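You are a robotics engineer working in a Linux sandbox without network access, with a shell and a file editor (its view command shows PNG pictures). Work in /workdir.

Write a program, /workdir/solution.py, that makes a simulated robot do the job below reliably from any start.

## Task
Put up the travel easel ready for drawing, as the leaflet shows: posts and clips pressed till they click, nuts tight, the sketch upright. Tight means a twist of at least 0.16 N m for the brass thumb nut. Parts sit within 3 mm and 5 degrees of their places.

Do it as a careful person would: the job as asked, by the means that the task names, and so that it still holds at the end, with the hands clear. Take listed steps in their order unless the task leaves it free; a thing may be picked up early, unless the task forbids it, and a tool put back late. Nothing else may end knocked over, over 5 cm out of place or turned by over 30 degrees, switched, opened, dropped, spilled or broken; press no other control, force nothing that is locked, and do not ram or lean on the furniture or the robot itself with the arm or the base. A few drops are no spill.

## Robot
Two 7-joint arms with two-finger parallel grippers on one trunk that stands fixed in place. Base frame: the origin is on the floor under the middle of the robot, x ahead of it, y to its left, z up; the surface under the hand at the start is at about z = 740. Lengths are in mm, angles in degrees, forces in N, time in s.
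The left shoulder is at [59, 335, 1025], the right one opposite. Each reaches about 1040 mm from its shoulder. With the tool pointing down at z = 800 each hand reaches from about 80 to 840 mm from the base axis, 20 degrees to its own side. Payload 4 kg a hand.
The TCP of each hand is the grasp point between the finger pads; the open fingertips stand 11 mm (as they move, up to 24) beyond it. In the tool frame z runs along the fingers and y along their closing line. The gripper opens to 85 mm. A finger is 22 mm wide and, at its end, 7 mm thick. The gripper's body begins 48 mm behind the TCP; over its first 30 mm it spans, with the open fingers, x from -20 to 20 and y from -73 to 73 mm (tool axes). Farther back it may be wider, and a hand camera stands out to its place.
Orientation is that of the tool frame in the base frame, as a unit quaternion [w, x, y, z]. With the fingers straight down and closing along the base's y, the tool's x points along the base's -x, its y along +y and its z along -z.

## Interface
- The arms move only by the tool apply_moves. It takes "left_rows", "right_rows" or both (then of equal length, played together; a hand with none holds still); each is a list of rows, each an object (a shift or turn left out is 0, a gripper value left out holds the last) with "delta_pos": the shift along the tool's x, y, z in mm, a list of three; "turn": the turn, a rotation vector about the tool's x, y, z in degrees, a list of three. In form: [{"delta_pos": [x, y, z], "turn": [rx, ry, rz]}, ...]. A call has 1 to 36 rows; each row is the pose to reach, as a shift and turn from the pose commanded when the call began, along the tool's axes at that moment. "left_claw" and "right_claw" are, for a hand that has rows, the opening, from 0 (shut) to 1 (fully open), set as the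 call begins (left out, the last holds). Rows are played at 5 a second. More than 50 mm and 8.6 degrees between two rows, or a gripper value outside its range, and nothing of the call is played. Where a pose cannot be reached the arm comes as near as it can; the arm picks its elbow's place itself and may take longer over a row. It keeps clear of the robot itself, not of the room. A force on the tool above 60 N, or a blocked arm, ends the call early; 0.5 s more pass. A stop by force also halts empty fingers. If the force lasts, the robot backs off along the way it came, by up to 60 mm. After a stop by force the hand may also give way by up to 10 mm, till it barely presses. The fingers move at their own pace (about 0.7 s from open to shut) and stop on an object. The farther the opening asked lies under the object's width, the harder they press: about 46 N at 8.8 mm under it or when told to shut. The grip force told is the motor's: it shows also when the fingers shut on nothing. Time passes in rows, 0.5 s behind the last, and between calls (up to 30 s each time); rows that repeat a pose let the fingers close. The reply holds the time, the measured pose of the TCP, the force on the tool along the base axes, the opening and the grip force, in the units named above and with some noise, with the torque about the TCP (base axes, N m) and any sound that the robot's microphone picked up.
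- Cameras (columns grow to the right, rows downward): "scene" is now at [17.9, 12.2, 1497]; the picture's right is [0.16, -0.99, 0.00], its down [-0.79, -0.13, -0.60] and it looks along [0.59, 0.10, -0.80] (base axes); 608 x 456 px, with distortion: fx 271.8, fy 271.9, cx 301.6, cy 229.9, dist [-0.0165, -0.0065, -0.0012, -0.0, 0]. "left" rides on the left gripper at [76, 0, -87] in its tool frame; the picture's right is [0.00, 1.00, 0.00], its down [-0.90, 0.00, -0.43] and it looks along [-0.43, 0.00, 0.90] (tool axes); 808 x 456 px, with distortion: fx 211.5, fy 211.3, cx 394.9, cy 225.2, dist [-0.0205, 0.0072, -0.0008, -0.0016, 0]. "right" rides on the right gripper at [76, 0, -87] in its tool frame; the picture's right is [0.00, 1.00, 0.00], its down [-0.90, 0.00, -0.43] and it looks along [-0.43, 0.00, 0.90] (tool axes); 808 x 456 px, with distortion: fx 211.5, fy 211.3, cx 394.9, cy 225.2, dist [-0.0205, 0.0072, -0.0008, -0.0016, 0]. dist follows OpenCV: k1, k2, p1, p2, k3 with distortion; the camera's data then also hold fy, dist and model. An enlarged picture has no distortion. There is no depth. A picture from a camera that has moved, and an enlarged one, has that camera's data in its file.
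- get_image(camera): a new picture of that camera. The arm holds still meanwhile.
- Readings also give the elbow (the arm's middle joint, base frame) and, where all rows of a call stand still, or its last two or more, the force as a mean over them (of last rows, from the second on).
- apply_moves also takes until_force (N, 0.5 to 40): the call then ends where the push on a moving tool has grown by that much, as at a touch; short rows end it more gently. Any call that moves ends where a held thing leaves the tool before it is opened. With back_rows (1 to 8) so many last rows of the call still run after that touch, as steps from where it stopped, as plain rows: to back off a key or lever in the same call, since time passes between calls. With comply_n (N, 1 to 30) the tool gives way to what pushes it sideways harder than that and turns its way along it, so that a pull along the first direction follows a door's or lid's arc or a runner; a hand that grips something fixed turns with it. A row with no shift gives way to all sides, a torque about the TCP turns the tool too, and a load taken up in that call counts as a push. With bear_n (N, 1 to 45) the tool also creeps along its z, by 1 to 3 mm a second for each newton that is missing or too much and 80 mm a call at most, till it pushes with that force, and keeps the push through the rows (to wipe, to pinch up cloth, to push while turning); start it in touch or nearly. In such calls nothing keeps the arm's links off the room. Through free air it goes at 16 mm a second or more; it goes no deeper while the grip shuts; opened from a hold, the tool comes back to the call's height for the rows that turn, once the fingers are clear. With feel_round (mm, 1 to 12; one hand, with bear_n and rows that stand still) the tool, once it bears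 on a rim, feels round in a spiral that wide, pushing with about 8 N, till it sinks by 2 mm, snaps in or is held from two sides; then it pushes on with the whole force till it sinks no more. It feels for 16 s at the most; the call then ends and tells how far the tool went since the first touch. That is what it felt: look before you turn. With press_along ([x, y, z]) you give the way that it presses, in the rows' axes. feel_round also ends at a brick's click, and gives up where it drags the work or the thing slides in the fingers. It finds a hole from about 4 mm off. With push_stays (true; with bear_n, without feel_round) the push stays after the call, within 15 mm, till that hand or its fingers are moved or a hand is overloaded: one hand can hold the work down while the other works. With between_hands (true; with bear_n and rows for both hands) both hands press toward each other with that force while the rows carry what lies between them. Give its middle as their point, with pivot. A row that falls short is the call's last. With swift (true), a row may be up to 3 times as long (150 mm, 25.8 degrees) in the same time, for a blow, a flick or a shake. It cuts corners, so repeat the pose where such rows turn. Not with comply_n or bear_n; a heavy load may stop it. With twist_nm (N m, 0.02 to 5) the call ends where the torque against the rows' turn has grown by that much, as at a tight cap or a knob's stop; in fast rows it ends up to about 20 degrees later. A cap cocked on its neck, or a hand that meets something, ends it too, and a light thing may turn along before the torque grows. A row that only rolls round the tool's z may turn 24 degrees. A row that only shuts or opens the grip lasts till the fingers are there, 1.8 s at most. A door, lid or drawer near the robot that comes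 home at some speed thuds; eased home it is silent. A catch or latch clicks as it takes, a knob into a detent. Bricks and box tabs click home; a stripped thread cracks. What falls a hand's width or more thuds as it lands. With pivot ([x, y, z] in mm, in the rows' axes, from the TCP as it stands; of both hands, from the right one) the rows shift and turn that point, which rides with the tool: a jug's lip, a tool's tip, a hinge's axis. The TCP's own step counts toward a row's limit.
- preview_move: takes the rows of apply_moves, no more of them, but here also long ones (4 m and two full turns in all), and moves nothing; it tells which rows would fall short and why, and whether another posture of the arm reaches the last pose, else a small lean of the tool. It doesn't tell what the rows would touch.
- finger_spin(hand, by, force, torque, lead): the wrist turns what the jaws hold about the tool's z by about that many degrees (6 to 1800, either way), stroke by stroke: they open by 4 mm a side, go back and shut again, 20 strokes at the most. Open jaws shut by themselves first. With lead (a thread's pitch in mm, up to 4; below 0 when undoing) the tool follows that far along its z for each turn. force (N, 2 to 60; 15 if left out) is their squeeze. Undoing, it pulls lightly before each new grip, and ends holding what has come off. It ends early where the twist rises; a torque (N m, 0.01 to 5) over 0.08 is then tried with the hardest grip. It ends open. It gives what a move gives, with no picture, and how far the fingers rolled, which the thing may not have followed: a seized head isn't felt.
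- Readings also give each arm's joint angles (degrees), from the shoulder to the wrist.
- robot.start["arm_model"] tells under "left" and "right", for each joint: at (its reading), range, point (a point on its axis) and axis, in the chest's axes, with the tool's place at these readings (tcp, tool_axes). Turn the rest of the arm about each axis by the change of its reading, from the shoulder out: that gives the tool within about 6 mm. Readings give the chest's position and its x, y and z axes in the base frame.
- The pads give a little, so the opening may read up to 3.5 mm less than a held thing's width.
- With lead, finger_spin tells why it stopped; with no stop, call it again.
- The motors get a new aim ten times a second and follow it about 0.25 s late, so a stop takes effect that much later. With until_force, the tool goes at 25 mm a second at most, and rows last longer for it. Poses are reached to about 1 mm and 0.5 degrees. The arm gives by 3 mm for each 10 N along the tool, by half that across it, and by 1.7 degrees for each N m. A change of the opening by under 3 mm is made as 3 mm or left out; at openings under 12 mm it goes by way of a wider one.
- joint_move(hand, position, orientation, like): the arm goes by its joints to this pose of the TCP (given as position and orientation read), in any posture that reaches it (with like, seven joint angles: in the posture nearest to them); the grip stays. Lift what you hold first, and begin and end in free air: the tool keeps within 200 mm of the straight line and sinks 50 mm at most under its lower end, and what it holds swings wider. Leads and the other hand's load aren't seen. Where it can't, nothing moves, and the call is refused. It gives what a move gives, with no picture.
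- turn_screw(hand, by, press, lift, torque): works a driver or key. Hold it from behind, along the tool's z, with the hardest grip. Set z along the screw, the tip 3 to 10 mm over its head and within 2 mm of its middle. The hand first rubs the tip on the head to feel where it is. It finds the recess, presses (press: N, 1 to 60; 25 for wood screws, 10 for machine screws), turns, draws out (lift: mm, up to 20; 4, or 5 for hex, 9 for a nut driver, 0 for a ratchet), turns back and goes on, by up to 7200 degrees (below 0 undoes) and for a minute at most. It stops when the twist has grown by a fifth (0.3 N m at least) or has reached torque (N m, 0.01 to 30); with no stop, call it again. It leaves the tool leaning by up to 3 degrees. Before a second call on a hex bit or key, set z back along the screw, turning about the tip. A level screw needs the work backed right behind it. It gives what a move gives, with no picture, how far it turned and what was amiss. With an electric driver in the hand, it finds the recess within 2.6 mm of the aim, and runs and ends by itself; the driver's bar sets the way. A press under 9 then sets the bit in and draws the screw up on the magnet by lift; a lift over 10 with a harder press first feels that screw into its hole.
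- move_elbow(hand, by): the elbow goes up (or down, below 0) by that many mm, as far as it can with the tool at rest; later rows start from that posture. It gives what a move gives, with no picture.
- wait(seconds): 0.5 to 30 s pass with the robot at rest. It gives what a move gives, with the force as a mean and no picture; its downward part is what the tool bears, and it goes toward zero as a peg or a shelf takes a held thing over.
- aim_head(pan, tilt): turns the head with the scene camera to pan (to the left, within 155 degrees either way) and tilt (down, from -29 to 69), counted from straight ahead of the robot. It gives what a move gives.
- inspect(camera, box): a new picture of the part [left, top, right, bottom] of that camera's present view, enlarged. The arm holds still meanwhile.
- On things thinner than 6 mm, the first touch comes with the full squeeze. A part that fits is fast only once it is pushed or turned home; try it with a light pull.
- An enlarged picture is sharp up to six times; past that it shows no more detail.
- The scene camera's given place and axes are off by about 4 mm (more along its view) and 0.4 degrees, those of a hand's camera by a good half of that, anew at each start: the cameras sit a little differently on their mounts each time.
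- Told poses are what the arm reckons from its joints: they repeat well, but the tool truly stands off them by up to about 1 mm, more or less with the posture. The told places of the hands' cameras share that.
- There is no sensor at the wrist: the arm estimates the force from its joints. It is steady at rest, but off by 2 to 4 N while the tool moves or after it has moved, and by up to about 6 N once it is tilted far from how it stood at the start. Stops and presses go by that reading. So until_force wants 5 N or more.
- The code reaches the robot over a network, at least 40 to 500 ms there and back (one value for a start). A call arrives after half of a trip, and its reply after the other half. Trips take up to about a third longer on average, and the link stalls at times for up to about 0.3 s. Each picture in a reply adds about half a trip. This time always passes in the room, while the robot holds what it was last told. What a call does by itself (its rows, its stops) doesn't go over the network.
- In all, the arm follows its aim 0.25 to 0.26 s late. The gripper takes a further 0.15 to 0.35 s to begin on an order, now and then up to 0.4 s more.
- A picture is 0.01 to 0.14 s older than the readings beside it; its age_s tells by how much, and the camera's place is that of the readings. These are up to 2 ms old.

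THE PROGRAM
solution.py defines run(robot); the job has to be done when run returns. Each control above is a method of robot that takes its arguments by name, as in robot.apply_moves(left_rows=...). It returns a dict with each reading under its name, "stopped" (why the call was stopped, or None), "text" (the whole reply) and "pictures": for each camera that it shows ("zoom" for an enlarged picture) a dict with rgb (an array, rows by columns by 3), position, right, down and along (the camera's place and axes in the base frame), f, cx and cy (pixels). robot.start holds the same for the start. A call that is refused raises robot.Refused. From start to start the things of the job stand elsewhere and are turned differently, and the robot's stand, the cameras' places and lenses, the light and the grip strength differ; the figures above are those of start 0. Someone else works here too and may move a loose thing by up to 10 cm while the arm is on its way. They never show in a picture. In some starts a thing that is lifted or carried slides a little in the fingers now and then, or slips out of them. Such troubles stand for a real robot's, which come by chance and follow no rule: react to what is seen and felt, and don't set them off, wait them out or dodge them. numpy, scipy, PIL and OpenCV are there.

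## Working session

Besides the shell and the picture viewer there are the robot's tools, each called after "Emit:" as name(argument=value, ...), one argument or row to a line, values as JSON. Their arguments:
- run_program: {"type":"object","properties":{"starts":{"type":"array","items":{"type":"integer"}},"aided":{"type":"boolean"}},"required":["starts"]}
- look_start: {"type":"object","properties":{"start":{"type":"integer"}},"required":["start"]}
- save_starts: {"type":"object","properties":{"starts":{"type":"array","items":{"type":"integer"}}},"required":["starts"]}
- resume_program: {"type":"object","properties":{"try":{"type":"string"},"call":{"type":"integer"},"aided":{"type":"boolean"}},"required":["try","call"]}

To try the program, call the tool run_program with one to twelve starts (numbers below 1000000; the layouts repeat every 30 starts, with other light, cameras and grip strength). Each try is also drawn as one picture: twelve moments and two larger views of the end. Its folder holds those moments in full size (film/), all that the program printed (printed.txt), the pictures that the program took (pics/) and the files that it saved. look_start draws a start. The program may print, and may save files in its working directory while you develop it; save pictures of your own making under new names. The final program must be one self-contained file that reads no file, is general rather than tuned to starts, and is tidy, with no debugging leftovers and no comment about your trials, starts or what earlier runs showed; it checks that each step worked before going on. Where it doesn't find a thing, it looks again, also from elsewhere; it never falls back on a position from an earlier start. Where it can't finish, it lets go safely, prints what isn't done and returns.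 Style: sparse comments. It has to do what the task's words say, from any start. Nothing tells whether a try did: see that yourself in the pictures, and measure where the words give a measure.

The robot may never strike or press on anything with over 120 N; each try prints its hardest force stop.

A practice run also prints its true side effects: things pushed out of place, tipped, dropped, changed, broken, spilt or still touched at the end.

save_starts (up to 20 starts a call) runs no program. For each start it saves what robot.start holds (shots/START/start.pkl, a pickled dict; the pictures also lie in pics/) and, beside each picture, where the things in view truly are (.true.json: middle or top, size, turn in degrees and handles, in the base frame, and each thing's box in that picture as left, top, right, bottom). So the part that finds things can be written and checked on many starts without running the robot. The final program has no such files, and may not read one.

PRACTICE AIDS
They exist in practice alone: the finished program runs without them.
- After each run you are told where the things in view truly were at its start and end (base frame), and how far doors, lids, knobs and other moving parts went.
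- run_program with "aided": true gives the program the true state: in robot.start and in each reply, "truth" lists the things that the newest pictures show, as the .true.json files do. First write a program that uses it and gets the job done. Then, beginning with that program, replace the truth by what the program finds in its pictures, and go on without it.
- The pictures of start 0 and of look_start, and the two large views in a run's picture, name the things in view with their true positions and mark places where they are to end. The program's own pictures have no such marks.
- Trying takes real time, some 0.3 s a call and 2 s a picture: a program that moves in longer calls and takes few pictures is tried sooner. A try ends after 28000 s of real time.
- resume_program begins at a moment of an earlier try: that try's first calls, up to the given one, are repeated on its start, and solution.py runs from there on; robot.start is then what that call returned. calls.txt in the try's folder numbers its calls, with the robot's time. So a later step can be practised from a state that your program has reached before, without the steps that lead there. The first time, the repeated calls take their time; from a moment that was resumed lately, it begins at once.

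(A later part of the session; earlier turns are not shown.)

```bash
cd /workdir/dev; wc -l [a-j]_*.py; cat a_geom.py b_models.py
```

```text
  227 a_geom.py
  211 b_models.py
  245 c_vision.py
   77 d_search.py
  186 e_robot.py
  201 f_table.py
  157 g_plan.py
  295 h_job.py
  253 i_steps.py
 1852 total
"""Puts up the travel easel as its leaflet shows.

Every part is known as a small solid model. A part is found by its colour and outline, and its
pose is then fitted to the edges in enlarged hand-camera pictures: before it is gripped, in the
hand next to its seat, and once more after it was let go. Lengths are in mm, angles in degrees.
"""
import contextlib
import functools
import itertools
import re

import cv2
import numpy as np
from scipy.optimize import least_squares
from scipy.spatial import ConvexHull, cKDTree
from scipy.spatial.transform import Rotation

X, Y, Z = np.eye(3)
TABLE = 740.0


class Trouble(Exception):
    """A step did not work and may be tried again."""


# ---------------------------------------------------------------- poses (4 x 4 matrices)

def unit(v):
    v = np.asarray(v, float)
    return v / (np.linalg.norm(v, axis=-1, keepdims=True) + 1e-12)


def pose(place=(0, 0, 0), rotvec=(0, 0, 0)):
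    T = np.eye(4)
    T[:3, :3] = Rotation.from_rotvec(rotvec, degrees=True).as_matrix()
    T[:3, 3] = place
    return T


def shift(x=0.0, y=0.0, z=0.0):
    T = np.eye(4)
    T[:3, 3] = x, y, z
    return T


def turn(axis, angle):
    return pose(rotvec=np.multiply(axis, angle))


def frame(place, y, z):
    T = shift(*place)
    T[:3, 2] = unit(z)
    T[:3, 0] = unit(np.cross(y, z))
    T[:3, 1] = np.cross(T[:3, 2], T[:3, 0])
    return T


def inv(T):
    return np.linalg.inv(T)


def carry(T, points):
    return np.asarray(points, float) @ T[:3, :3].T + T[:3, 3]


def moved(T, by):
    return shift(*by) @ T


def rotvec(T):
    return Rotation.from_matrix(T[:3, :3]).as_rotvec(degrees=True)


def apart(A, B):
    """Distance and angle between two poses."""
    return np.linalg.norm(A[:3, 3] - B[:3, 3]), np.linalg.norm(rotvec(inv(A) @ B))


def angle(a, b):
    return np.degrees(np.arccos(np.clip(np.sum(unit(a) * unit(b), -1), -1, 1)))


def heading(v):
    return np.degrees(np.arctan2(v[1], v[0]))


def swing(a, b):
    """The shortest turn from direction a to direction b, as a rotation vector."""
    return unit(np.cross(a, b)) * angle(a, b)


def blend(A, B, step, turn_step=8.0, laps=0):
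    """Poses from A (left out) to B; laps adds whole turns about the z axis."""
    tip = swing(A[:3, 2], B[:3, 2])
    roll = rotvec(inv(pose(rotvec=tip) @ A) @ B)[2] + 360 * laps
    way = B[:3, 3] - A[:3, 3]
    n = int(max(np.linalg.norm(way) / step, np.hypot(np.linalg.norm(tip), roll) / turn_step)) + 1
    poses = []
    for t in np.arange(1, n + 1) / n:
        T = pose(rotvec=tip * t) @ A @ turn(Z, roll * t)
        T[:3, 3] = A[:3, 3] + way * t
        poses.append(T)
    return poses


# ---------------------------------------------------------------- solid models

def box(x, y, z):
    return np.array(list(itertools.product(x, y, z)), float)


def square(half, z):
    return box((-half, half), (-half, half), (z,))


def oblong(x, y, z):
    return np.array([[x[0], y[0], z], [x[1], y[0], z], [x[1], y[1], z], [x[0], y[1], z]], float)


def circle(radius, z, at=(0, 0), n=20):
    a = np.arange(n) * 2 * np.pi / n
    return np.c_[at[0] + radius * np.cos(a), at[1] + radius * np.sin(a), np.full(n, z)]


def lathe(*rings, at=(0, 0), n=20):
    return np.vstack([circle(radius, z, at, n) for radius, z in rings])


def prism(outline, x):
    """An outline in y and z, drawn out along x."""
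    return np.array([(u, y, z) for u in x for y, z in outline], float)


class Shape:
    """Convex solids, each with a tint, and the rims of holes (outline, outward normal) in them."""

    def __init__(self, solids, rims=(), step=1.2):
        self.solids = [np.asarray(corners, float) for corners, _ in solids]
        self.tints = [tint for _, tint in solids]
        self.corners = np.vstack(self.solids)
        self.middle = (self.corners.min(0) + self.corners.max(0)) / 2
        self.radius = np.linalg.norm(self.corners - self.middle, axis=1).max()
        self.hulls = [ConvexHull(corners) for corners in self.solids]
        self.faces = [h.equations[np.unique(h.equations.round(3) + 0.0, axis=0, return_index=True)[1]]
                      for h in self.hulls]
        self.planes = np.vstack(self.faces)
        self.first = np.cumsum([0] + [len(f) for f in self.faces[:-1]])
        self.rims, self.step = rims, step

    @staticmethod
    def union(members):
        solids = [(carry(T, corners), tint) for shape, T in members
                  for corners, tint in zip(shape.solids, shape.tints)]
        rims = [(carry(T, outline), T[:3, :3] @ normal) for shape, T in members for outline, normal in shape.rims]
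        return Shape(solids, rims, 1.5)

    def depth(self, points):
        """How far outside the shape the points lie, at least; below 0 they are inside."""
        d = points @ self.planes[:, :3].T + self.planes[:, 3]
        return np.maximum.reduceat(d, self.first, axis=1).min(1)

    def hides(self, eye, points, swell=-0.15):
        a = points @ self.planes[:, :3].T + self.planes[:, 3] - swell
        b = self.planes[:, :3] @ eye + self.planes[:, 3] - swell
        t = a / np.where(a == b, 1e-9, a - b)
        enter = np.where(a > 0, np.where(b < 0, t, 9), 0)
        leave = np.where(b > 0, np.where(a < 0, t, -9), 1)
        return (np.maximum.reduceat(enter, self.first, axis=1)
                < np.minimum.reduceat(leave, self.first, axis=1)).any(1)

    def edges(self):
        """Rows of point, direction, the normals of the two faces, and the solid (-1: a rim)."""
        lines = []
        for k, hull in enumerate(self.hulls):
            normals = hull.equations[:, :3]
            for i, neighbours in enumerate(hull.neighbors):
                for c, j in enumerate(neighbours):
                    if j > i and normals[i] @ normals[j] < 0.9999:
                        a, b = hull.points[np.delete(hull.simplices[i], c)]
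                        lines.append((a, b, normals[i], normals[j], k))
        for outline, normal in self.rims:
            for a, b in zip(outline, np.roll(outline, 1, 0)):
                lines.append((a, b, normal, unit(outline.mean(0) - (a + b) / 2), -1))
        rows = []
        for a, b, n1, n2, k in lines:
            n = max(1, round(np.linalg.norm(b - a) / self.step))
            rows += [[*(a + (b - a) * t), *unit(b - a), *n1, *n2, k] for t in (np.arange(n) + 0.5) / n]
        rows = np.array(rows)
        across = unit(rows[:, 6:9] - rows[:, 9:12]) * 0.5
        buried = np.minimum(self.depth(rows[:, :3] + across), self.depth(rows[:, :3] - across)) < -0.02
        return rows[~buried | (rows[:, 12] < 0)]

    @functools.cache
    def skin(self, spacing):
        """Rows of point, normal and solid, spread over the outer surface."""
        rows = []
        for k, hull in enumerate(self.hulls):
            for triangle, plane in zip(hull.points[hull.simplices], hull.equations):
                apex = np.argmin(np.linalg.norm(np.roll(triangle, 1, 0) - np.roll(triangle, 2, 0), axis=1))
                a, b, c = np.roll(triangle, -apex, 0)
                for t in np.linspace(0, 1, int(np.linalg.norm(b - a) / spacing * 1.5) + 2):
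                    line = np.linspace(a + t * (b - a), a + t * (c - a),
                                       int(t * np.linalg.norm(c - b) / spacing * 1.5) + 2)
                    rows.append(np.c_[line, np.tile([*plane[:3], k], (len(line), 1))])
        rows = np.vstack(rows)
        rows = rows[self.depth(rows[:, :3] + 0.1 * rows[:, 3:6]) > 0]
        cell = np.c_[np.round(rows[:, :3] / spacing), np.round(rows[:, 3:6])] + 0.0
        return rows[np.unique(cell, axis=0, return_index=True)[1]]

    def rests(self):
        """The poses in which the shape can lie on a level top, with its middle over the origin."""
        centre = np.average([(s.min(0) + s.max(0)) / 2 for s in self.solids], 0,
                            [h.volume for h in self.hulls])
        hull, rests = ConvexHull(self.corners), []
        for plane in hull.equations:
            if any(angle(-T[2, :3], plane[:3]) < 20 for T in rests):
                continue
            T = pose(rotvec=swing(plane[:3], -Z) if plane[2] < 0.9999 else 180 * X)
            points = carry(T, self.corners)
            foot = points[points[:, 2] < points[:, 2].min() + 0.05, :2]
            rim = ConvexHull(foot, qhull_options='QJ').equations
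            weight = carry(T, centre)
            if -(rim[:, :2] @ weight[:2] + rim[:, 2]).max() > 0.03 * (weight[2] - points[:, 2].min()):
                rests.append(moved(T, -np.r_[carry(T, self.middle)[:2], points[:, 2].min()]))
        return rests


# ---------------------------------------------------------------- the parts
# The easel's frame lies on the table between the four sockets: x to the right, y to the back.

SLOPE = 25.0
DECK = 22.0
POST_X, POST_Y = 115.0, 68.0
SHORT_RISE = 30.0
TALL_RISE = SHORT_RISE + 2 * POST_Y * np.tan(np.radians(SLOPE))
COLLAR = 30.0
RAMP = shift(z=DECK + (SHORT_RISE + TALL_RISE) / 2) @ turn(X, SLOPE)
STUD_Y, ARM_THICK, LEDGE_THICK = -67.3, 15.0, 18.0
FACE = RAMP @ shift(0, STUD_Y + 20, ARM_THICK)
NOTCH_X, NOTCH_Y = 65.0, 150.0


def post_shape(rise, collar):
    top = shift(z=rise) @ turn(X, SLOPE)
    lean = np.tan(np.radians(SLOPE))
    neck = [(x, y, rise + y * lean - 2.4) for x in (-10, 10) for y in (-10, 10)]
    crown = carry(top, box((-8.5, 8.5), (-9.5, 9.5), (0,)))
    solids = [(np.vstack([square(10, 0), neck, crown]), 'wood'),
              (np.vstack([square(7, 0), square(7, -13.4), square(5, -16.1)]), 'wood'),
              (carry(top, lathe((4.04, 0), (4.04, 8.5), (2.3, 10.2), n=16)), 'pale')]
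    if collar:
        solids.append((box((-13, 13), (-10, 10), (0, COLLAR)), 'wood'))
    return Shape(solids, step=0.8)


def base_shape():
    solids = [(box((x - 13, x + 13), (-90, 90), (3, DECK)), 'wood') for x in (-POST_X, POST_X)]
    solids += [(box((-102, 102), (y - 8.8, y + 8.8), (7, 17)), 'wood') for y in (-72, 72)]
    solids += [(box((x - 1, x + 1), (-70, 70), (0, 3)), None) for x in (-POST_X, POST_X)]
    solids.append((box((128, 200), (-90, 16), (3, DECK)), 'wood'))
    rims = [oblong((x - 7.3, x + 7.3), (y - 7.3, y + 7.3), DECK)
            for x in (-POST_X, POST_X) for y in (-POST_Y, POST_Y)]
    rims += [oblong((169.4, 184.6), (-35.6, 5.6), DECK), circle(15.3, DECK, (177, -66))]
    return Shape(solids, [(rim, Z) for rim in rims], step=1.5)


def rail_shape():
    rims = [(oblong((x - 10.7, x + 10.7), (-10.7, 10.7), z), side * Z)
            for x in (-POST_X, POST_X) for z, side in ((0, -1), (12, 1))]
    return Shape([(box((-133, 133), (-17, 17), (0, 12)), 'wood')], rims)


def arm_shape():
    solids = [(box((-10, 10), (-91, 97), (0, ARM_THICK)), 'wood'),
              (lathe((3, ARM_THICK), (3, 43.2), (2.3, 44), at=(0, STUD_Y), n=12), 'brass')]
    return Shape(solids, [(circle(4.6, 0, (0, y)), -Z) for y in (-75, 75)])


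def ledge_shape():
    solids = [(box((-140, 140), (-22, 20), (0, LEDGE_THICK)), 'wood'),
              (box((-98, 98), (-22, -17), (LEDGE_THICK, 25)), 'wood')]
    return Shape(solids, [(circle(3.8, z, (x, 0)), side * Z)
                          for x in (-POST_X, POST_X) for z, side in ((0, -1), (LEDGE_THICK, 1))])


def board_shape():
    solids = [(box((-140, 140), (0, NOTCH_Y), (0, 6)), 'pale')]
    for low, high in (((-140, -85.5), (-140, -89)), ((-44.5, 44.5), (-41, 41)), ((85.5, 140), (89, 140))):
        solids.append((np.vstack([box(low, (NOTCH_Y,), (0, 6)), box(high, (157,), (0, 6))]), 'pale'))
    solids += [(box((x - 5, x + 5), (27, 116), (-8, 0)), 'wood') for x in (-98.5, 98.5)]
    return Shape(solids, step=2.0)


def clip_shape():
    solids = [(box((-20, 20), (0, 1.6), (-9.5, 9.5)), 'black')]
    for side in (-1, 1):
        wall = [(0, 7.9), (0, 9.5), (-19.2, 7.9), (-19.2, 9.5)]
        flare = [(-19.2, 7.9), (-19.2, 9.5), (-24.8, 10.5), (-24.8, 12.1)]
        solids += [(prism(np.multiply(part, (1, side)), (-20, 20)), 'black') for part in (wall, flare)]
    return Shape(solids, step=0.8)


def pencil_shape():
    along = turn(Y, 90) @ turn(Z, 30)
    return Shape([(carry(along, lathe((4, -86), (4, 68), n=6)), 'green'),
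                  (carry(along, lathe((3.5, 68), (1, 82), n=12)), 'pale'),
                  (carry(along, lathe((1, 82), (0.3, 86), n=6)), None)])


def holder_shape():
    rims = [(oblong((x - 7.6, x + 7.6), (-7.6, 7.6), 20), Z) for x in (-72, -24, 24, 72)]
    return Shape([(box((-96, 96), (-22, 22), (0, 20)), 'pale')], rims, step=1.5)


SHAPES = {
    'base': base_shape(),
    'tall post': post_shape(TALL_RISE, True),
    'short post': post_shape(SHORT_RISE, False),
    'rail': rail_shape(),
    'arm': arm_shape(),
    'ledge': ledge_shape(),
    'nut': Shape([(lathe((11.2, 3), (11.8, 3.6), (11.8, 12.4), (11.2, 13)), 'brass'),
                  (lathe((7, 0), (7, 3)), 'brass')],
                 [(circle(3.3, 0), -Z), (circle(3.3, 13), Z)], step=0.8),
    'board': board_shape(),
    'pad': Shape([(box((-105, 105), (0, 148), (0, 9)), 'white')], step=2.0),
    'clip': clip_shape(),
    'bottle': Shape([(lathe((13, 0), (14.5, 2), (14.5, 7)), 'black'), (lathe((14.5, 7), (14.5, 27)), None),
                     (lathe((14.5, 27), (14.5, 38), (12, 43), (8, 45.7)), 'black'),
                     (lathe((10.1, 45.7), (10.1, 58), (5, 60)), 'white'),
                     (lathe((5, 60), (3, 72), n=12), 'white')], step=1.0),
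    'eraser': Shape([(np.vstack([box((-7, 7), (-19, 19), (1, 25)), box((-6, 6), (-20, 20), (1, 25)),
                                box((-6, 6), (-19, 19), (0, 26))]), 'blue')], step=0.8),
    'pencil': pencil_shape(),
    'holder': holder_shape(),
    'cradle': Shape([(box((x - 5, x + 5), (-15, 15), (0, 17)), 'pale') for x in (-45, 45)]
                    + [(box((-40, 40), (-15, 15), (0, 3)), 'pale')]),
    'rack': Shape([(box((-75, 75), (-76, 16), (0, 6)), None)]
                  + [(box((-75, 75), (y - 3, y + 3), (6, 28)), 'pale') for y in (-65, 5)], step=3),
    'leaflet': Shape([(carry(turn(X, 60), box((-210, 210), (0, 300), (0, 3))), 'white'),
                      (box((-209, 209), (4, 180), (0, 3)), None),
                      (prism([(8, 3), (172, 3), (140, 235)], (-128, 128)), None)], step=4),
}
UPRIGHT = turn(X, 90)
RIDERS = {
    'rack': [('board', shift(z=6) @ UPRIGHT), ('pad', shift(0, -51, 6) @ UPRIGHT)],
    'holder': [('tall post', shift(x, 0, 20)) for x in (-24, 24)],
    'cradle': [('pencil', shift(4, 0, 15.7))],
}


MOUNT = frame((75.6, 0, -86), (-0.9027, 0, -0.4303), (-0.4303, 0, 0.9027))


def fingertip(width):
    """How far the fingertips stand beyond the TCP at this opening."""
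    return np.sqrt(57.13 ** 2 - (min(width, 85) / 2 - 4.93) ** 2) - 32.4


def open_pads():
    """The edges of the open finger pads that the hand's camera sees free of the linkage."""
    tip = fingertip(85)
    arc = [(6 + 5 * np.cos(a), tip - 5 + 5 * np.sin(a)) for a in np.radians([0, 22.5, 45, 67.5, 90])]
    outline = [(x * side, z) for x, z in [(11, tip - 30), *arc] for side in (-1, 1)]
    pads = Shape([([(x, side * y, z) for x, z in outline for y in (42.7, 49.3)], 'black')
                  for side in (-1, 1)], step=0.5)
    x, _, z = pads.edges[:, :3].T
    pads.edges = pads.edges[(z > tip - 9) | (x < -10.9) & (z > tip - 29)]
    return pads


@functools.cache
def gripper(width, cameras=True):
    """The gripper at an opening, with the wrist and what stands out from it, in the tool's frame."""
    tip, gap = fingertip(width), width / 2
    arc = [(6 + 5 * np.cos(a), tip - 5 + 5 * np.sin(a)) for a in np.radians([0, 45, 90])]
    pad = [(x * side, y, z) for x, z in [(11, tip - 38), *arc] for side in (-1, 1) for y in (gap, gap + 6.6)]
    finger = prism([(gap + 6, tip - 5), (gap + 10, tip - 10), (gap + 15, tip - 32), (gap + 6, tip - 38)], (-8, 8))
    knuckle = prism([(gap + 6, tip - 38), (gap + 15, tip - 30), (gap + 30, tip - 47), (gap + 31, tip - 55),
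                     (62 + width / 14, -66 - width / 4), (30, -95)], (-14, 14))
    link = prism([(gap + 3, tip - 42), (gap + 13, tip - 42), (20, -80), (6, -72)], (-20, 20))
    solids = [np.multiply(part, (1, side, 1)) for part in (pad, finger, knuckle, link) for side in (-1, 1)]
    solids.append(np.vstack([box((-22, 22), (-38, 38), (-56,)), lathe((45, -100), (47, -360), n=8)]))
    if cameras:
        solids += [box((-60, -30), (-22, 22), (-128, -82)), box((40, 95), (-17, 17), (-118, -80)),
                   box((0, 84), (-47, 47), (-165, -130))]
    return Shape([(solid, 'black') for solid in solids])


# ---------------------------------------------------------------- how the parts are held

def yaws(count):
    return [turn(Z, 360 * k / count) for k in range(count)]


class Grips:
    """Tool poses in a part's frame, each with the width between the pads and a cost."""

    def __init__(self, points, spans, bites, leans=60, toward=-Z, rolls=(np.eye(4),), skews=()):
        """spans: closing line and width; bites: how far the fingertips go past the point.

        A skewed grip meets the faces at an angle: it only serves to fetch a part that lies far out.
        """
        rows = []
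        for point, (line, width), lean, bite, side, roll, skew in itertools.product(
                points, spans, range(-leans, leans + 1, 15), bites, (1, -1), rolls, (0, *skews)):
            T = roll @ frame(point, side * line, carry(turn(line, lean), toward)) @ turn(X, skew)
            cost = 0.15 * (bites[0] - bite) + 0.02 * np.linalg.norm(np.subtract(point, points[0])) + 0.25 * abs(skew)
            rows.append((T @ shift(z=bite - fingertip(width)), width, abs(lean), abs(skew), cost))
        self.poses, self.widths, self.leans, self.skews, self.costs = map(np.array, zip(*rows))


def round_spans(width):
    return [(T[:3, 0], width) for T in yaws(12)[:6]]


PENCIL_ROLLS = [turn(X, roll) for roll in (0, -30, 30, -60, 60)]
GRIPS = {
    'tall post': Grips([(0, 0, 64)], [(X, 20), (Y, 20)], (11, 6, 3), 135, skews=(-15, 15)),
    'short post': Grips([(0, 0, 15)], [(X, 20), (Y, 20)], (9, 6, 3), 135, skews=(-15, 15)),
    'rail': Grips([(x, 0, 6) for x in (0, -28, 28, -56, 56, -84, 84)], [(Y, 34)], (4.3, 2.6, 0.5), 45),
    'arm': Grips([(0, y, 7.5) for y in (0, -25, 25, 50)], [(X, 20)], (5.5, 4, 2, 0), 45, skews=(-12, 12)),
    'ledge': Grips([(x, -1, 9) for x in (0, -36, 36, -72, 72)], [(Y, 42)], (7, 5, 3), 45),
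    'nut': Grips([(0, 0, 8)], round_spans(23.6), (5.5, 2.5, 0.5), 45),
    'board': Grips([(0, 135, 3)], [(Z, 6)], (4,), 45, -Y),
    'pad': Grips([(0, 126, 4.5)], [(Z, 9)], (4,), 45, -Y),
    'clip': Grips([(0, 2.5, 8), (0, 2.5, -8)], [(X, 40)], (7.5,), 90, -Y, skews=(-12, 12)),
    'eraser': Grips([(0, 0, 21)], [(X, 14), (Y, 40)], (5, 3, 0), 45),
    'bottle': Grips([(0, 0, 32)], round_spans(29), (7, 3), 60),
    'pencil': Grips([(x, 0, 0) for x in (0, -20, 20)], [(Y, 7)], (4.5, 2.2), 30, rolls=PENCIL_ROLLS),
}
# Turns that leave a part as it is, and turns that leave it much alike from afar.
SAME = {'rail': yaws(2), 'nut': yaws(12), 'bottle': yaws(12), 'eraser': yaws(2),
        'clip': [np.eye(4), turn(Y, 180)], 'pencil': PENCIL_ROLLS}
ALIKE = {'tall post': yaws(4), 'short post': yaws(4) + [turn(X, 180) @ T for T in yaws(4)],
         'arm': yaws(2), 'ledge': yaws(2), 'pencil': yaws(2), 'cradle': yaws(2)}
```

```bash
cd /workdir/dev; cat i_steps.py
```

```text
# ---------------------------------------------------------------- the leaflet's steps

SIDES = (('left', -1), ('right', 1))
LEDGE = RAMP @ shift(0, STUD_Y, ARM_THICK)
PENCIL = LEDGE @ shift(0, -13.2, LEDGE_THICK + 3.5)
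STANDING, LADDER_WIDTH = 53.0, 60.0
STARTED, IN_PLACE = 12.0, 2.7


def leaning(kind, place, slant):
    """A sheet that stands against the ledge, raised by slant from its place."""
    return place @ shift(y=SHAPES[kind].corners[:, 2].max() * np.sin(np.radians(slant))) @ turn(X, slant)


def sheet_seat(kind, place):
    length = SHAPES[kind].corners[:, 1].max()
    upright = shift(*carry(place, (0, length, 0))) @ shift(0, -LADDER_WIDTH / 2, 12 - length) @ UPRIGHT
    return Seat(f'the {kind}', kind, place, 16, Z, leaning(kind, place @ shift(y=0.5), STANDING), upright)


STEPS = [
    *POSTS,
    Seat('the rail', 'rail', shift(0, POST_Y, DECK + COLLAR), TALL_RISE + 11 - COLLAR),
    *(Seat(f'the {side} arm', 'arm', RAMP @ shift(x * POST_X), 10) for side, x in SIDES),
    Seat('the ledge', 'ledge', LEDGE, 29),
    *(Seat(f'the {side} nut', 'nut', LEDGE @ shift(x * POST_X, 0, LEDGE_THICK), 5, None,
           LEDGE @ shift(x * POST_X, 0, LEDGE_THICK + 6)) for side, x in SIDES),
    sheet_seat('board', FACE),
    sheet_seat('pad', FACE @ shift(z=6)),
    *(Seat(f'the {side} clip', 'clip', FACE @ shift(x * NOTCH_X, NOTCH_Y, 7.5), 24, FACE[:3, 1],
           FACE @ shift(x * NOTCH_X, NOTCH_Y + 9.5, 7.5)) for side, x in SIDES),
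    Seat('the eraser', 'eraser', shift(177, -15, DECK - 12), 12),
    Seat('the bottle', 'bottle', shift(177, -66, DECK - 14), 14),
    Seat('the pencil', 'pencil', PENCIL, 0, Z, shift(*PENCIL[:3, 3] + 9 * Z)),
]


def prods(face, depth, leans):
    """Poses of the shut fingers whose side, depth from their tips, lies on a face; its y leads inward."""
    return np.array([face @ turn(Y, side) @ turn(X, lean) @ shift(y=-11) @ turn(Z, yaw) @ DOWN
                     @ shift(z=depth - fingertip(0))
                     for side, lean, yaw in itertools.product((0, -15, 15, -30, 30), leans, (-90, 90))])


class Builder(Worker):
    """Fits the parts to the easel. A fit_ method lets the part go in its seat, a fasten_ one makes it fast."""

    catches = 0

    @property
    def fast(self):
        return self.part.kind in SHEETS or self.rig.catches > self.catches

    def press_home(self, hand, way, forces):
        """Pushes harder and harder till the part clicks or something gives way."""
        for force in forces:
            if self.fast or hand.press(way, force) > 9 and force > forces[0]:
                break
        hand.press(way, 1.5)

    def tighten(self, hand):
        for _ in range(4):
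            if self.rig.call('finger_spin', hand=hand.name, by=1800, lead=1, torque=0.22)['stopped']:
                break

    def fit_plain(self, hand, seat):
        self.insert(hand, seat)
        self.let_go(hand)

    def fit_post(self, hand, seat):
        self.insert(hand, seat)
        self.press_home(hand, -Z, (17, 24, 30))
        self.let_go(hand)

    def fasten_post(self, seat):
        """Presses on the post's peg with the shut fingers."""
        home = self.easel.pose @ seat.place
        peg = shift(*carry(home, max(self.part.shape.corners, key=lambda corner: corner[2])))
        hand, T = self.reach_for([peg @ yaw @ turn(Y, lean) @ DOWN @ shift(z=-fingertip(0))
                                  for yaw in yaws(12) for lean in (0, -12, 12)], 0, 1)
        hand.line(moved(T, 15 * Z), 0)
        hand.feel(moved(T, -3 * Z), 7)
        self.press_home(hand, -Z, (25, 35, 45))
        hand.withdraw()
        hand.jaws(85)
        return hand

    def fit_nut(self, hand, seat):
        self.insert(hand, seat)
        self.tighten(hand)
        self.let_go(hand)

    def fasten_nut(self, seat):
        """Grips the nut where it stands on its stud and turns it on."""
        grips, home = GRIPS['nut'], self.easel.pose @ seat.place
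        width = round(grips.widths[0] + SPARE)
        nut = home @ shift(z=np.clip(carry(inv(home), self.part.pose[:3, 3])[2], 0, 7))
        hand, T = self.reach_for(nut @ grips.poses[grips.leans == 0], width, 1.5)
        hand.line(T @ shift(z=-25), width)
        hand.feel(T, 9)
        self.tighten(hand)
        hand.withdraw()
        return hand

    def fit_sheet(self, hand, seat):
        """Stands the sheet against the ledge and lowers it as it leans on the rear finger."""
        self.insert(hand, seat)
        E, length = self.easel.pose, hand.thing.shape.corners[:, 1].max()
        start = inv(E) @ hand.pose
        rear = int(start[1, 1] < 0)
        finger = gripper(round(LADDER_WIDTH)).solids[1 - rear]
        tops = [carry(leaning(seat.kind, seat.place, slant), (0, length, 0)) for slant in np.linspace(STANDING, 0, 19)]
        tops += [tops[-1] + Y * back for back in (2, 4)]
        overlap = tops[0][2] - carry(start, finger)[:, 2].min()
        upright, poses = swing(start[:3, 1] * (1 - 2 * rear), Y), []
        for k, top in enumerate(tops[3:], 1):
            T = shift(*start[:3, 3]) @ pose(rotvec=upright * min(k / 6, 1)) @ shift(*-start[:3, 3]) @ start
            T = moved(T, Z * (top[2] - np.interp(k, (0, 8), (overlap, 13)) - carry(T, finger)[:, 2].min()))
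            T = moved(T, Y * (LADDER_WIDTH * (rear - 0.5) + carry(inv(T), top)[1]) / T[1, 1])
            if seat.kind == 'pad':
                T = moved(T, Z * max(1.5 - carry(inv(seat.place) @ T, finger)[:, 2].min(), 0) / FACE[2, 2])
            poses.append(E @ T)
        hand.jaws(22)
        hand.thing.pose, hand.thing = E @ seat.place, None
        hand.follow(poses, LADDER_WIDTH)
        hand.withdraw()

    def fasten_sheet(self, seat):
        """Nudges the sheet into its place with the shut fingers."""
        home, shape = self.easel.pose @ seat.place, self.part.shape
        off = carry(inv(home), self.part.middle) - shape.middle
        right, top, thick = shape.corners.max(0)
        way, x, y = (X * np.sign(off[0]), right, 0.4 * top) if abs(off[0]) > off[1] else (Y, 0, top)
        edge = home @ shift(x * way[0], y, thick - 2 + max(off[2], 0)) @ turn(Z, heading(way) + 90)
        back = home[:3, :3] @ way * (off @ way + 6)
        hand, T = self.reach_for(prods(moved(edge, back), 5, (0,))[:6], 0, 0.5)
        hand.line(T @ shift(z=-25), 0)
        hand.feel(T, 8)
        hand.feel(moved(hand.pose, -back), 9)
        hand.line(moved(hand.pose, unit(back) * 4))
        hand.withdraw()
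        hand.jaws(85)
        return hand

    fit_board = fit_pad = fit_sheet
    fasten_board = fasten_pad = fasten_sheet

    def fit_clip(self, hand, seat):
        tool, out = self.offer(hand, seat)
        hand.line(moved(tool, out * (seat.depth - 4)))
        hand.feel(tool, 8, slow=10)
        self.let_go(hand)

    def fasten_clip(self, seat):
        """One hand pushes on the clip's spine while the other stands against the ledge below it."""
        E, x = self.easel.pose, seat.place[0, 3]
        out = E[:3, :3] @ seat.out
        spine = E @ FACE @ shift(x, NOTCH_Y + 1.6, 5.5) @ turn(Z, 180)
        pushes = list(self.choices(prods(spine @ shift(y=-12), 5, (0, 15, 30)), 0, 1))
        stands = list(self.choices(prods(E @ LEDGE @ shift(x, -23.5, 25), 16, (0, -12, -25)), 0, 0))
        pairs = [(a + b + 3 * ramp(gap(gripper(0), A, carry(B, gripper(0).skin(20)[:, :3])), 40, 15), first, A, second, B)
                 for (a, first, A), (b, second, B) in itertools.product(pushes, stands) if first is not second]
        if not pairs:
            raise Trouble('the hands cannot both reach the easel')
        _, pusher, push, holder, stand = min(pairs, key=lambda pair: pair[0])
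        self.park(but=pusher)
        self.travel(pusher, moved(push, out * 6) @ shift(z=-35), 0)
        self.travel(holder, moved(stand, -out * 6) @ shift(z=-35), 0)
        holder.line(moved(stand, -out * 6), step=10)
        holder.line(stand)
        pusher.line(moved(push, out * 6), step=10)
        pusher.feel(moved(push, -out * 14), 7)
        self.press_home(pusher, -out, (14, 22, 30, 38, 45))
        for hand, away in ((pusher, out), (holder, -out)):
            hand.line(moved(hand.pose, away * 8))
            hand.withdraw()
        self.park(but=pusher)
        pusher.jaws(85)
        return pusher

    def fit_pencil(self, hand, seat):
        tool, out = self.offer(hand, seat)
        hand.feel(tool, 7)
        self.let_go(hand)

    def check(self, seat, hand=None):
        """Looks at the part in its seat; gives how far it is off, in mm or in steps of 1.6 degrees."""
        thing = self.part
        thing.pose, thing.lying = self.easel.pose @ seat.place, False
        middle = carry(thing.pose, thing.shape.middle)
        view = hand.look(thing.corners(30)) if hand else self.look_from_above(middle, 180 + thing.shape.radius)
        self.measure_easel(view, middle)
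        home, others = self.easel.pose @ seat.place, self.table.others(thing)
        axes, give = home @ shift(*thing.shape.middle), (2, 2, 2, 1.5, 1.5, 1.5)
        fit = Fit(thing.shape, home, [view], others, give, axes)
        if not fit.good or fit.support < 0.85 and thing.kind in SHEETS:
            fit = wide_fit(thing.shape, home, view, others, give, (9, 9, 7, 0, 0, 6), axes)
        if not fit.good:
            self.table.forget(thing)
            return np.inf
        thing.pose = fit.pose
        off, ray = carry(fit.pose, thing.shape.middle) - axes[:3, 3], unit(axes[:3, 3] - view.place[:3, 3])
        return max(np.linalg.norm(off - 0.5 * ray * (off @ ray)), apart(home, fit.pose)[1] / 1.6)

    def attempt(self, seat, again):
        """Goes on with a step from where it stands."""
        kind = seat.kind.split()[-1]
        fit, fasten = getattr(self, 'fit_' + kind, self.fit_plain), getattr(self, 'fasten_' + kind, None)
        self.empty_hands()
        if self.easel.pose is None:
            self.find_lost()
        off = self.check(seat) if self.part else np.inf
        if off > (STARTED if fasten else IN_PLACE):
            self.part = self.part if np.isfinite(off) else None
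            if again and not self.part or self.table.lacks(seat.kind):
                self.find_lost(seat.kind)
            hand, chosen = self.bring(seat, self.part)
            self.part, self.catches = hand.thing, self.rig.catches
            fit(hand, chosen)
            off = 0 if fasten and not self.fast else self.check(seat, hand)
        leeway = 1.8 if seat.kind in SHEETS and not again else IN_PLACE
        if fasten and off < STARTED and (off > leeway or not self.fast):
            off = self.check(seat, fasten(seat))
        if off > IN_PLACE or fasten and not self.fast:
            raise Trouble('it is not in its place' if off > IN_PLACE else 'it is not fast')
        self.table.attach(self.part, seat.place)

    def put(self, seat):
        """Does one step of the leaflet; false if it could not be done."""
        self.part, self.failed, self.table.blanks = None, [], []
        for again in range(8):
            self.tried = None
            try:
                self.attempt(seat, again)
                return True
            except Trouble as trouble:
                print(f'{seat.name}: {trouble}')
                self.failed += [self.tried] if self.tried else []
        return False


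def run(robot):
    builder = Builder(robot)
    with contextlib.suppress(Trouble):
        builder.take_stock()
    done = list(itertools.takewhile(builder.put, STEPS))
    for tidy in (builder.empty_hands, builder.park):
        with contextlib.suppress(Trouble):
            tidy()
    missing = ', '.join(seat.name for seat in STEPS[len(done):])
    print(f'Not done: {missing}.' if missing else 'The easel is ready.')
```

```bash
cd /workdir/dev; cat h_job.py
```

```text
# ---------------------------------------------------------------- handling

class Worker:
    """Finds parts, takes them and sets them down."""

    def __init__(self, robot):
        self.rig = Rig(robot)
        self.hands = [Hand(self.rig, name) for name in ('left', 'right')]
        self.table = Table()
        self.easel = self.table.easel
        self.head_error, self.sightings = np.eye(4), []
        self.part, self.failed, self.tried = None, [], None

    def glide(self, hand, goal, width=None):
        """Goes to a pose over everything on the table; false if the arm would not follow."""
        around = Surroundings(self.table, hand.thing)
        floor = 180 if self.easel.pose is None else 0
        for path in itertools.islice(ways(hand, goal, around, max(width or 0, hand.width), floor), 0, 5, 2):
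            if hand.reaches(path):
                hand.follow(path, width)
                return True
        return False

    def send_home(self, hand):
        home = moved(hand.home, Z * 110) if hand.thing else hand.home
        if not self.glide(hand, home, None if hand.thing else 85):
            hand.line(hand.within_reach(moved(hand.pose, Z * max(home[2, 3] - hand.pose[2, 3], 1))))
            hand.untangle(home)
        elif hand.drifted(25):
            with contextlib.suppress(Trouble):
                hand.untangle(home)

    def travel(self, hand, goal, width=None):
        if not self.glide(hand, goal, width):
            self.send_home(hand)
            if not self.glide(hand, goal, width):
                raise Trouble(f'the {hand.name} hand has no way there')

    def park(self, but=None):
        for hand in self.hands:
            if apart(hand.pose, hand.home)[0] > 15 and (hand is not but or hand.drifted(50)):
                self.send_home(hand)

    def overview(self):
        self.park()
        self.rig.call('aim_head', pan=4, tilt=53)
        picture = stitch([self.rig.enlarge('scene', (u, v), 3) for v in (150, 295) for u in (108, 304, 500)])
        return View(picture, camera_pose(picture) @ self.head_error, self.rig.greys['scene'])

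    def choices(self, tools, width, spare):
        """The tool poses that leave room round the hand, as (cost, hand, pose), the easiest first."""
        around = Surroundings(self.table, self.part)
        options = [(cost, hand, T) for hand in self.hands for cost, T in zip(pose_cost(hand, tools, Z), tools)]
        for cost, hand, T in sorted(options, key=lambda option: option[0]):
            if np.isfinite(cost) and around.room(gripper(width), T) > spare:
                yield cost, hand, T

    def reach_for(self, tools, width, spare, hover=HOVER):
        """Takes the hand that suits best to just before one of the tool poses."""
        for _, hand, T in self.choices(np.array(tools), width, spare):
            self.park(but=hand)
            self.travel(hand, T @ shift(z=-hover), 85)
            return hand, T
        raise Trouble('neither hand reaches there')

    def look_from_above(self, spot, distance=330):
        """A picture of what is round a spot, by the hand that can best look down on it."""
        tools = []
        for yaw, lean in itertools.product(yaws(12), (15, 30, 45)):
            T = yaw @ turn(Y, lean) @ DOWN
            eye = T @ MOUNT
            tools.append(moved(T, spot - eye[:3, 3] - distance * (eye[:3, 2] + 0.15 * eye[:3, 1])))
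        hand, _ = self.reach_for(tools, 85, 25, 0)
        return hand.look(spot + distance * box((-0.45, 0.45), (-0.45, 0.45), (0,)))

    def correct_head(self, view, rough):
        """Finds how the head's camera sits from its sightings, and shifts what only it has seen."""
        rays, points = map(np.array, zip(*self.sightings))
        told = view.place @ inv(self.head_error)

        def misses(error):
            seen = carry(inv(told @ pose(error[:3], error[3:])), points)
            return np.r_[np.cross(seen, rays).ravel() / 1.2, error / (4, 4, 6, 0.4, 0.4, 0.4)]

        error = least_squares(misses, np.zeros(6), loss='soft_l1').x
        self.head_error = pose(error[:3], error[3:])
        view.place = told @ self.head_error
        for thing in self.table.known():
            if thing in rough:
                ray, offset = view.place[:3, :3] @ rough[thing], view.place[:3, 3] - thing.middle
                thing.pose = moved(thing.pose, offset - ray * offset[2] / ray[2])

    def confirm(self, view, finds):
        """Looks from above at what the head has found; true if all of it is there."""
        rough, blanks = {thing: unit(carry(inv(view.place), thing.middle)) for thing in finds}, len(self.table.blanks)
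        while things := [thing for thing in self.table.known() if thing in rough and thing.kind not in FITTINGS]:
            near = np.array([thing.middle for thing in things if np.linalg.norm(thing.middle - things[0].middle) < 240])
            spot = (near.min(0) + near.max(0) + 2 * things[0].middle) / 4
            try:
                close = self.look_from_above(spot)
            except Trouble:
                del rough[things[0]]
                continue
            for thing in things:
                if thing.pose is not None and (thing is things[0] or self.table.shows(close, thing)):
                    ray = rough.pop(thing)
                    if self.table.measure(thing, close):
                        self.sightings.append((ray, thing.middle))
                        self.correct_head(view, rough)
                    else:
                        self.table.find(thing.carrier or thing, close, np.add.outer(spot[:2], (-170, 170)))
        return len(self.table.blanks) == blanks

    def survey(self):
        """Looks from the head for what has moved or is missing."""
        view = self.overview()
        self.table.review(view)
        for _ in range(3):
            known = self.table.known()
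            self.table.find_lost(view)
            if self.confirm(view, self.table.known(*known)):
                break

    def find_lost(self, kind=None):
        """Finds what is missing, if need be by searching from above."""
        self.survey()
        spots = [carry(thing.last, thing.shape.middle)[:2] for thing in self.table.lacks() if thing.last is not None]
        for spot in spots + list(itertools.product((660, 360), (-420, -140, 140, 420))):
            if self.table.lacks():
                with contextlib.suppress(Trouble):
                    view = self.look_from_above(np.r_[spot, TABLE])
                    self.table.find_lost(view, np.add.outer(spot, (-170, 170)))
        for thing in self.table.lacks(kind or 'base'):
            raise Trouble(f'the {thing.kind} is not to be seen')

    def take_stock(self):
        for hand in self.hands:
            if not (hand.calibrate() or hand.calibrate()):
                hand.mount = MOUNT
        self.find_lost()

    def stops(self, thing, seat, spacing):
        """Where a thing may be set down: its seat, a free socket, or the table."""
        E = self.easel.pose
        stops = [(E @ seat.release @ same, E[:3, :3] @ seat.out * (seat.depth + GAP), 0, seat.turned(same))
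                 for same in SAME.get(seat.kind, [np.eye(4)])]
        if 'post' in seat.kind:
            for socket in self.free_sockets(thing):
                for yaw in yaws(4):
                    loose = Seat(None, seat.kind, socket.place @ yaw @ shift(z=3), socket.depth - 3)
                    stops.append((E @ loose.place, Z * (loose.depth + GAP), 2.5, loose))
        rests = [rest for rest in thing.shape.rests if steady(thing.kind, rest)]
        spots = self.table.free_spots(thing.shape.radius, spacing, 50000 // spacing ** 2)
        for spot, yaw, rest in itertools.product(spots, yaws(12), rests):
            stops.append((shift(*spot) @ yaw @ rest, Z * GAP, 3.5, None))
        return stops

    def free_sockets(self, thing):
        taken = [place for _, place in self.table.members[1:]]
        taken += [inv(self.easel.pose) @ other.pose for other in self.table.known(thing, self.easel)]
        return [seat for seat in POSTS if all(apart(seat.place, place)[0] > 20 for place in taken)]

    def plan(self, things, seat):
        """The best plan for any of the things; the table is searched more closely for room if need be."""
        for spacing in (70, 35):
            plan = min((Plan(self.hands, self.table, thing, self.stops(thing, seat, spacing), self.failed)
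                        for thing in things), key=lambda plan: plan.cost)
            if plan.legs:
                return plan
        self.table.forget(plan.thing)
        raise Trouble(f'the {seat.kind} cannot be gripped')

    def bring(self, seat, chosen=None):
        """Takes a part in a grip that suits its seat; gives the hand and the seat, turned to suit the grip."""
        for _ in range(10):
            plan = self.plan([chosen] if chosen else [thing for thing in self.table.known() if thing.kind == seat.kind], seat)
            _, stop, hand, grip = plan.legs[0]
            hand, chosen = self.hands[hand], plan.thing
            self.tried = hand, plan.grips.poses[grip]
            if not self.take(hand, chosen, plan.grips.poses[grip], plan.grips.widths[grip]):
                continue
            T, _, toll, target = plan.stops[stop]
            if toll == 0:
                return hand, target
            if target:
                self.insert(hand, target)
            else:
                self.lay_down(hand, T)
            self.let_go(hand, lying=target is None)
        raise Trouble(f'the {seat.kind} does not keep still')

    def take(self, hand, thing, grip, width):
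        """Looks at a thing once more and lifts it; false if it lies otherwise than was planned for."""
        planned = thing.pose
        self.park(but=hand)
        self.travel(hand, planned @ grip @ shift(z=-HOVER), 85)
        if not self.table.measure(thing, hand.look(thing.corners(16))):
            raise Trouble(f'the {thing.kind} is not where it was')
        T = thing.pose @ grip
        around = Surroundings(self.table, thing)
        if max(apart(thing.pose, planned)) > 12 or np.isinf(around.grip_cost(T, width) + hand.strain(T)):
            return False
        hand.line(T @ shift(z=-32), width + SPARE, step=12)
        if hand.feel(T, 9) < 2.5:
            hand.jaws(width - 4 if thing.kind in GENTLE else 0)
        if abs(hand.width - width + 1) > 3.5:
            hand.jaws(max(hand.width, width) + SPARE)
            hand.withdraw()
            self.table.forget(thing)
            raise Trouble(f'the {thing.kind} did not come between the fingers')
        hand.thing, hand.held = thing, inv(hand.pose) @ thing.pose
        hand.held[1, 3] -= carry(hand.held, grip[:3, 3])[1]
        thing.last, thing.pose, thing.carrier = thing.pose, None, None
        hand.line(hand.within_reach(moved(hand.pose, Z * 35)), step=9)
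        return True

    def measure_load(self, hand, view):
        """Finds how the part sits in the hand; false if the view does not show it."""
        thing, tool = hand.thing, hand.pose
        fit = wide_fit(thing.shape, tool @ hand.held, view, self.table.others(),
                       (1.2, 0.4, 1.2, 0.4, 0.8, 0.4), (9, 0, 9, 0, 15, 0), tool)
        if fit.support > 0.5:
            hand.held = inv(tool) @ fit.pose
        return fit.support > 0.5

    def measure_easel(self, view, near, loads=()):
        easel = self.easel
        fit = wide_fit(easel.shape, laid(SHAPES['base'], easel.pose), view, self.table.others(easel) + list(loads),
                       (3, 3, 0.6, 0.2, 0.2, 0.5), (12, 12, 0, 0, 0, 2), shift(*near))
        if fit.support < 0.5:
            self.table.forget(easel)
            raise Trouble('the easel is not where it was')
        easel.pose = fit.pose

    def offer(self, hand, seat):
        """Holds the part just off its seat and measures both; gives the tool's pose that seats it."""
        thing = hand.thing
        for attempt in range(3):
            home = self.easel.pose @ seat.release
            out = self.easel.pose[:3, :3] @ seat.out
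            above = moved(home, out * (seat.depth + GAP)) @ inv(hand.held)
            if max(apart(hand.pose, above)) > 25:
                self.travel(hand, above)
            else:
                hand.line(above)
            corners = np.vstack([carry(T, thing.shape.corners) for T in (home, hand.pose @ hand.held)])
            view = hand.look((corners[:, None] + box((-25, 25), (-25, 25), (0,))).reshape(-1, 3))
            if not self.measure_load(hand, view) and not self.failed:
                raise Trouble(f'the {thing.kind} is not in the hand as it was taken')
            self.measure_easel(view, home[:3, 3], [(thing.shape, hand.pose @ hand.held)])
            tool = self.easel.pose @ seat.release @ inv(hand.held)
            if max(apart(moved(tool, out * (seat.depth + GAP)), hand.pose)) < 4:
                break
        return tool, out

    def insert(self, hand, seat):
        """Guides the part into its seat till it stops; gives how far it still stands off."""
        past = 2 if seat.name else 0
        for _ in range(3):
            tool, out = self.offer(hand, seat)
            hand.line(moved(tool, out * (seat.depth + 4)))
            left = hand.feel(moved(tool, -out * past), 8, slow=10) - past
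            if left > SEATED and seat.kind not in SHEETS:
                left -= hand.press(-out, 9, feel_round=4)
                hand.press(-out, 1.5)
            if left < SEATED or seat.kind in SHEETS and left < 8:
                return left
            hand.line(moved(hand.pose, out * (seat.depth + 5 - left)), step=6)
        raise Trouble(f'the {seat.kind} does not go in')

    def lay_down(self, hand, T, height=GAP):
        thing = hand.thing
        self.travel(hand, moved(T, Z * height) @ inv(hand.held))
        self.measure_load(hand, hand.look(carry(hand.pose @ hand.held, thing.shape.corners * 1.6)))
        hand.line(moved(T, Z * (height - 6)) @ inv(hand.held))
        hand.feel(moved(T, -Z * 1.5) @ inv(hand.held), 6)

    def let_go(self, hand, lying=False):
        thing, T = hand.thing, hand.pose @ hand.held
        hand.jaws(hand.width + SPARE)
        thing.pose, thing.lying = laid(thing.shape, T) if lying else T, lying
        hand.thing = None
        hand.withdraw()

    def empty_hands(self):
        """Puts back what a hand still holds."""
        for hand in self.hands:
            if hand.thing and hand.width < 3:
                hand.thing = None
            if hand.thing:
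                self.lay_down(hand, hand.thing.last, 35)
                self.let_go(hand, hand.thing.lying)
                self.part = None
```

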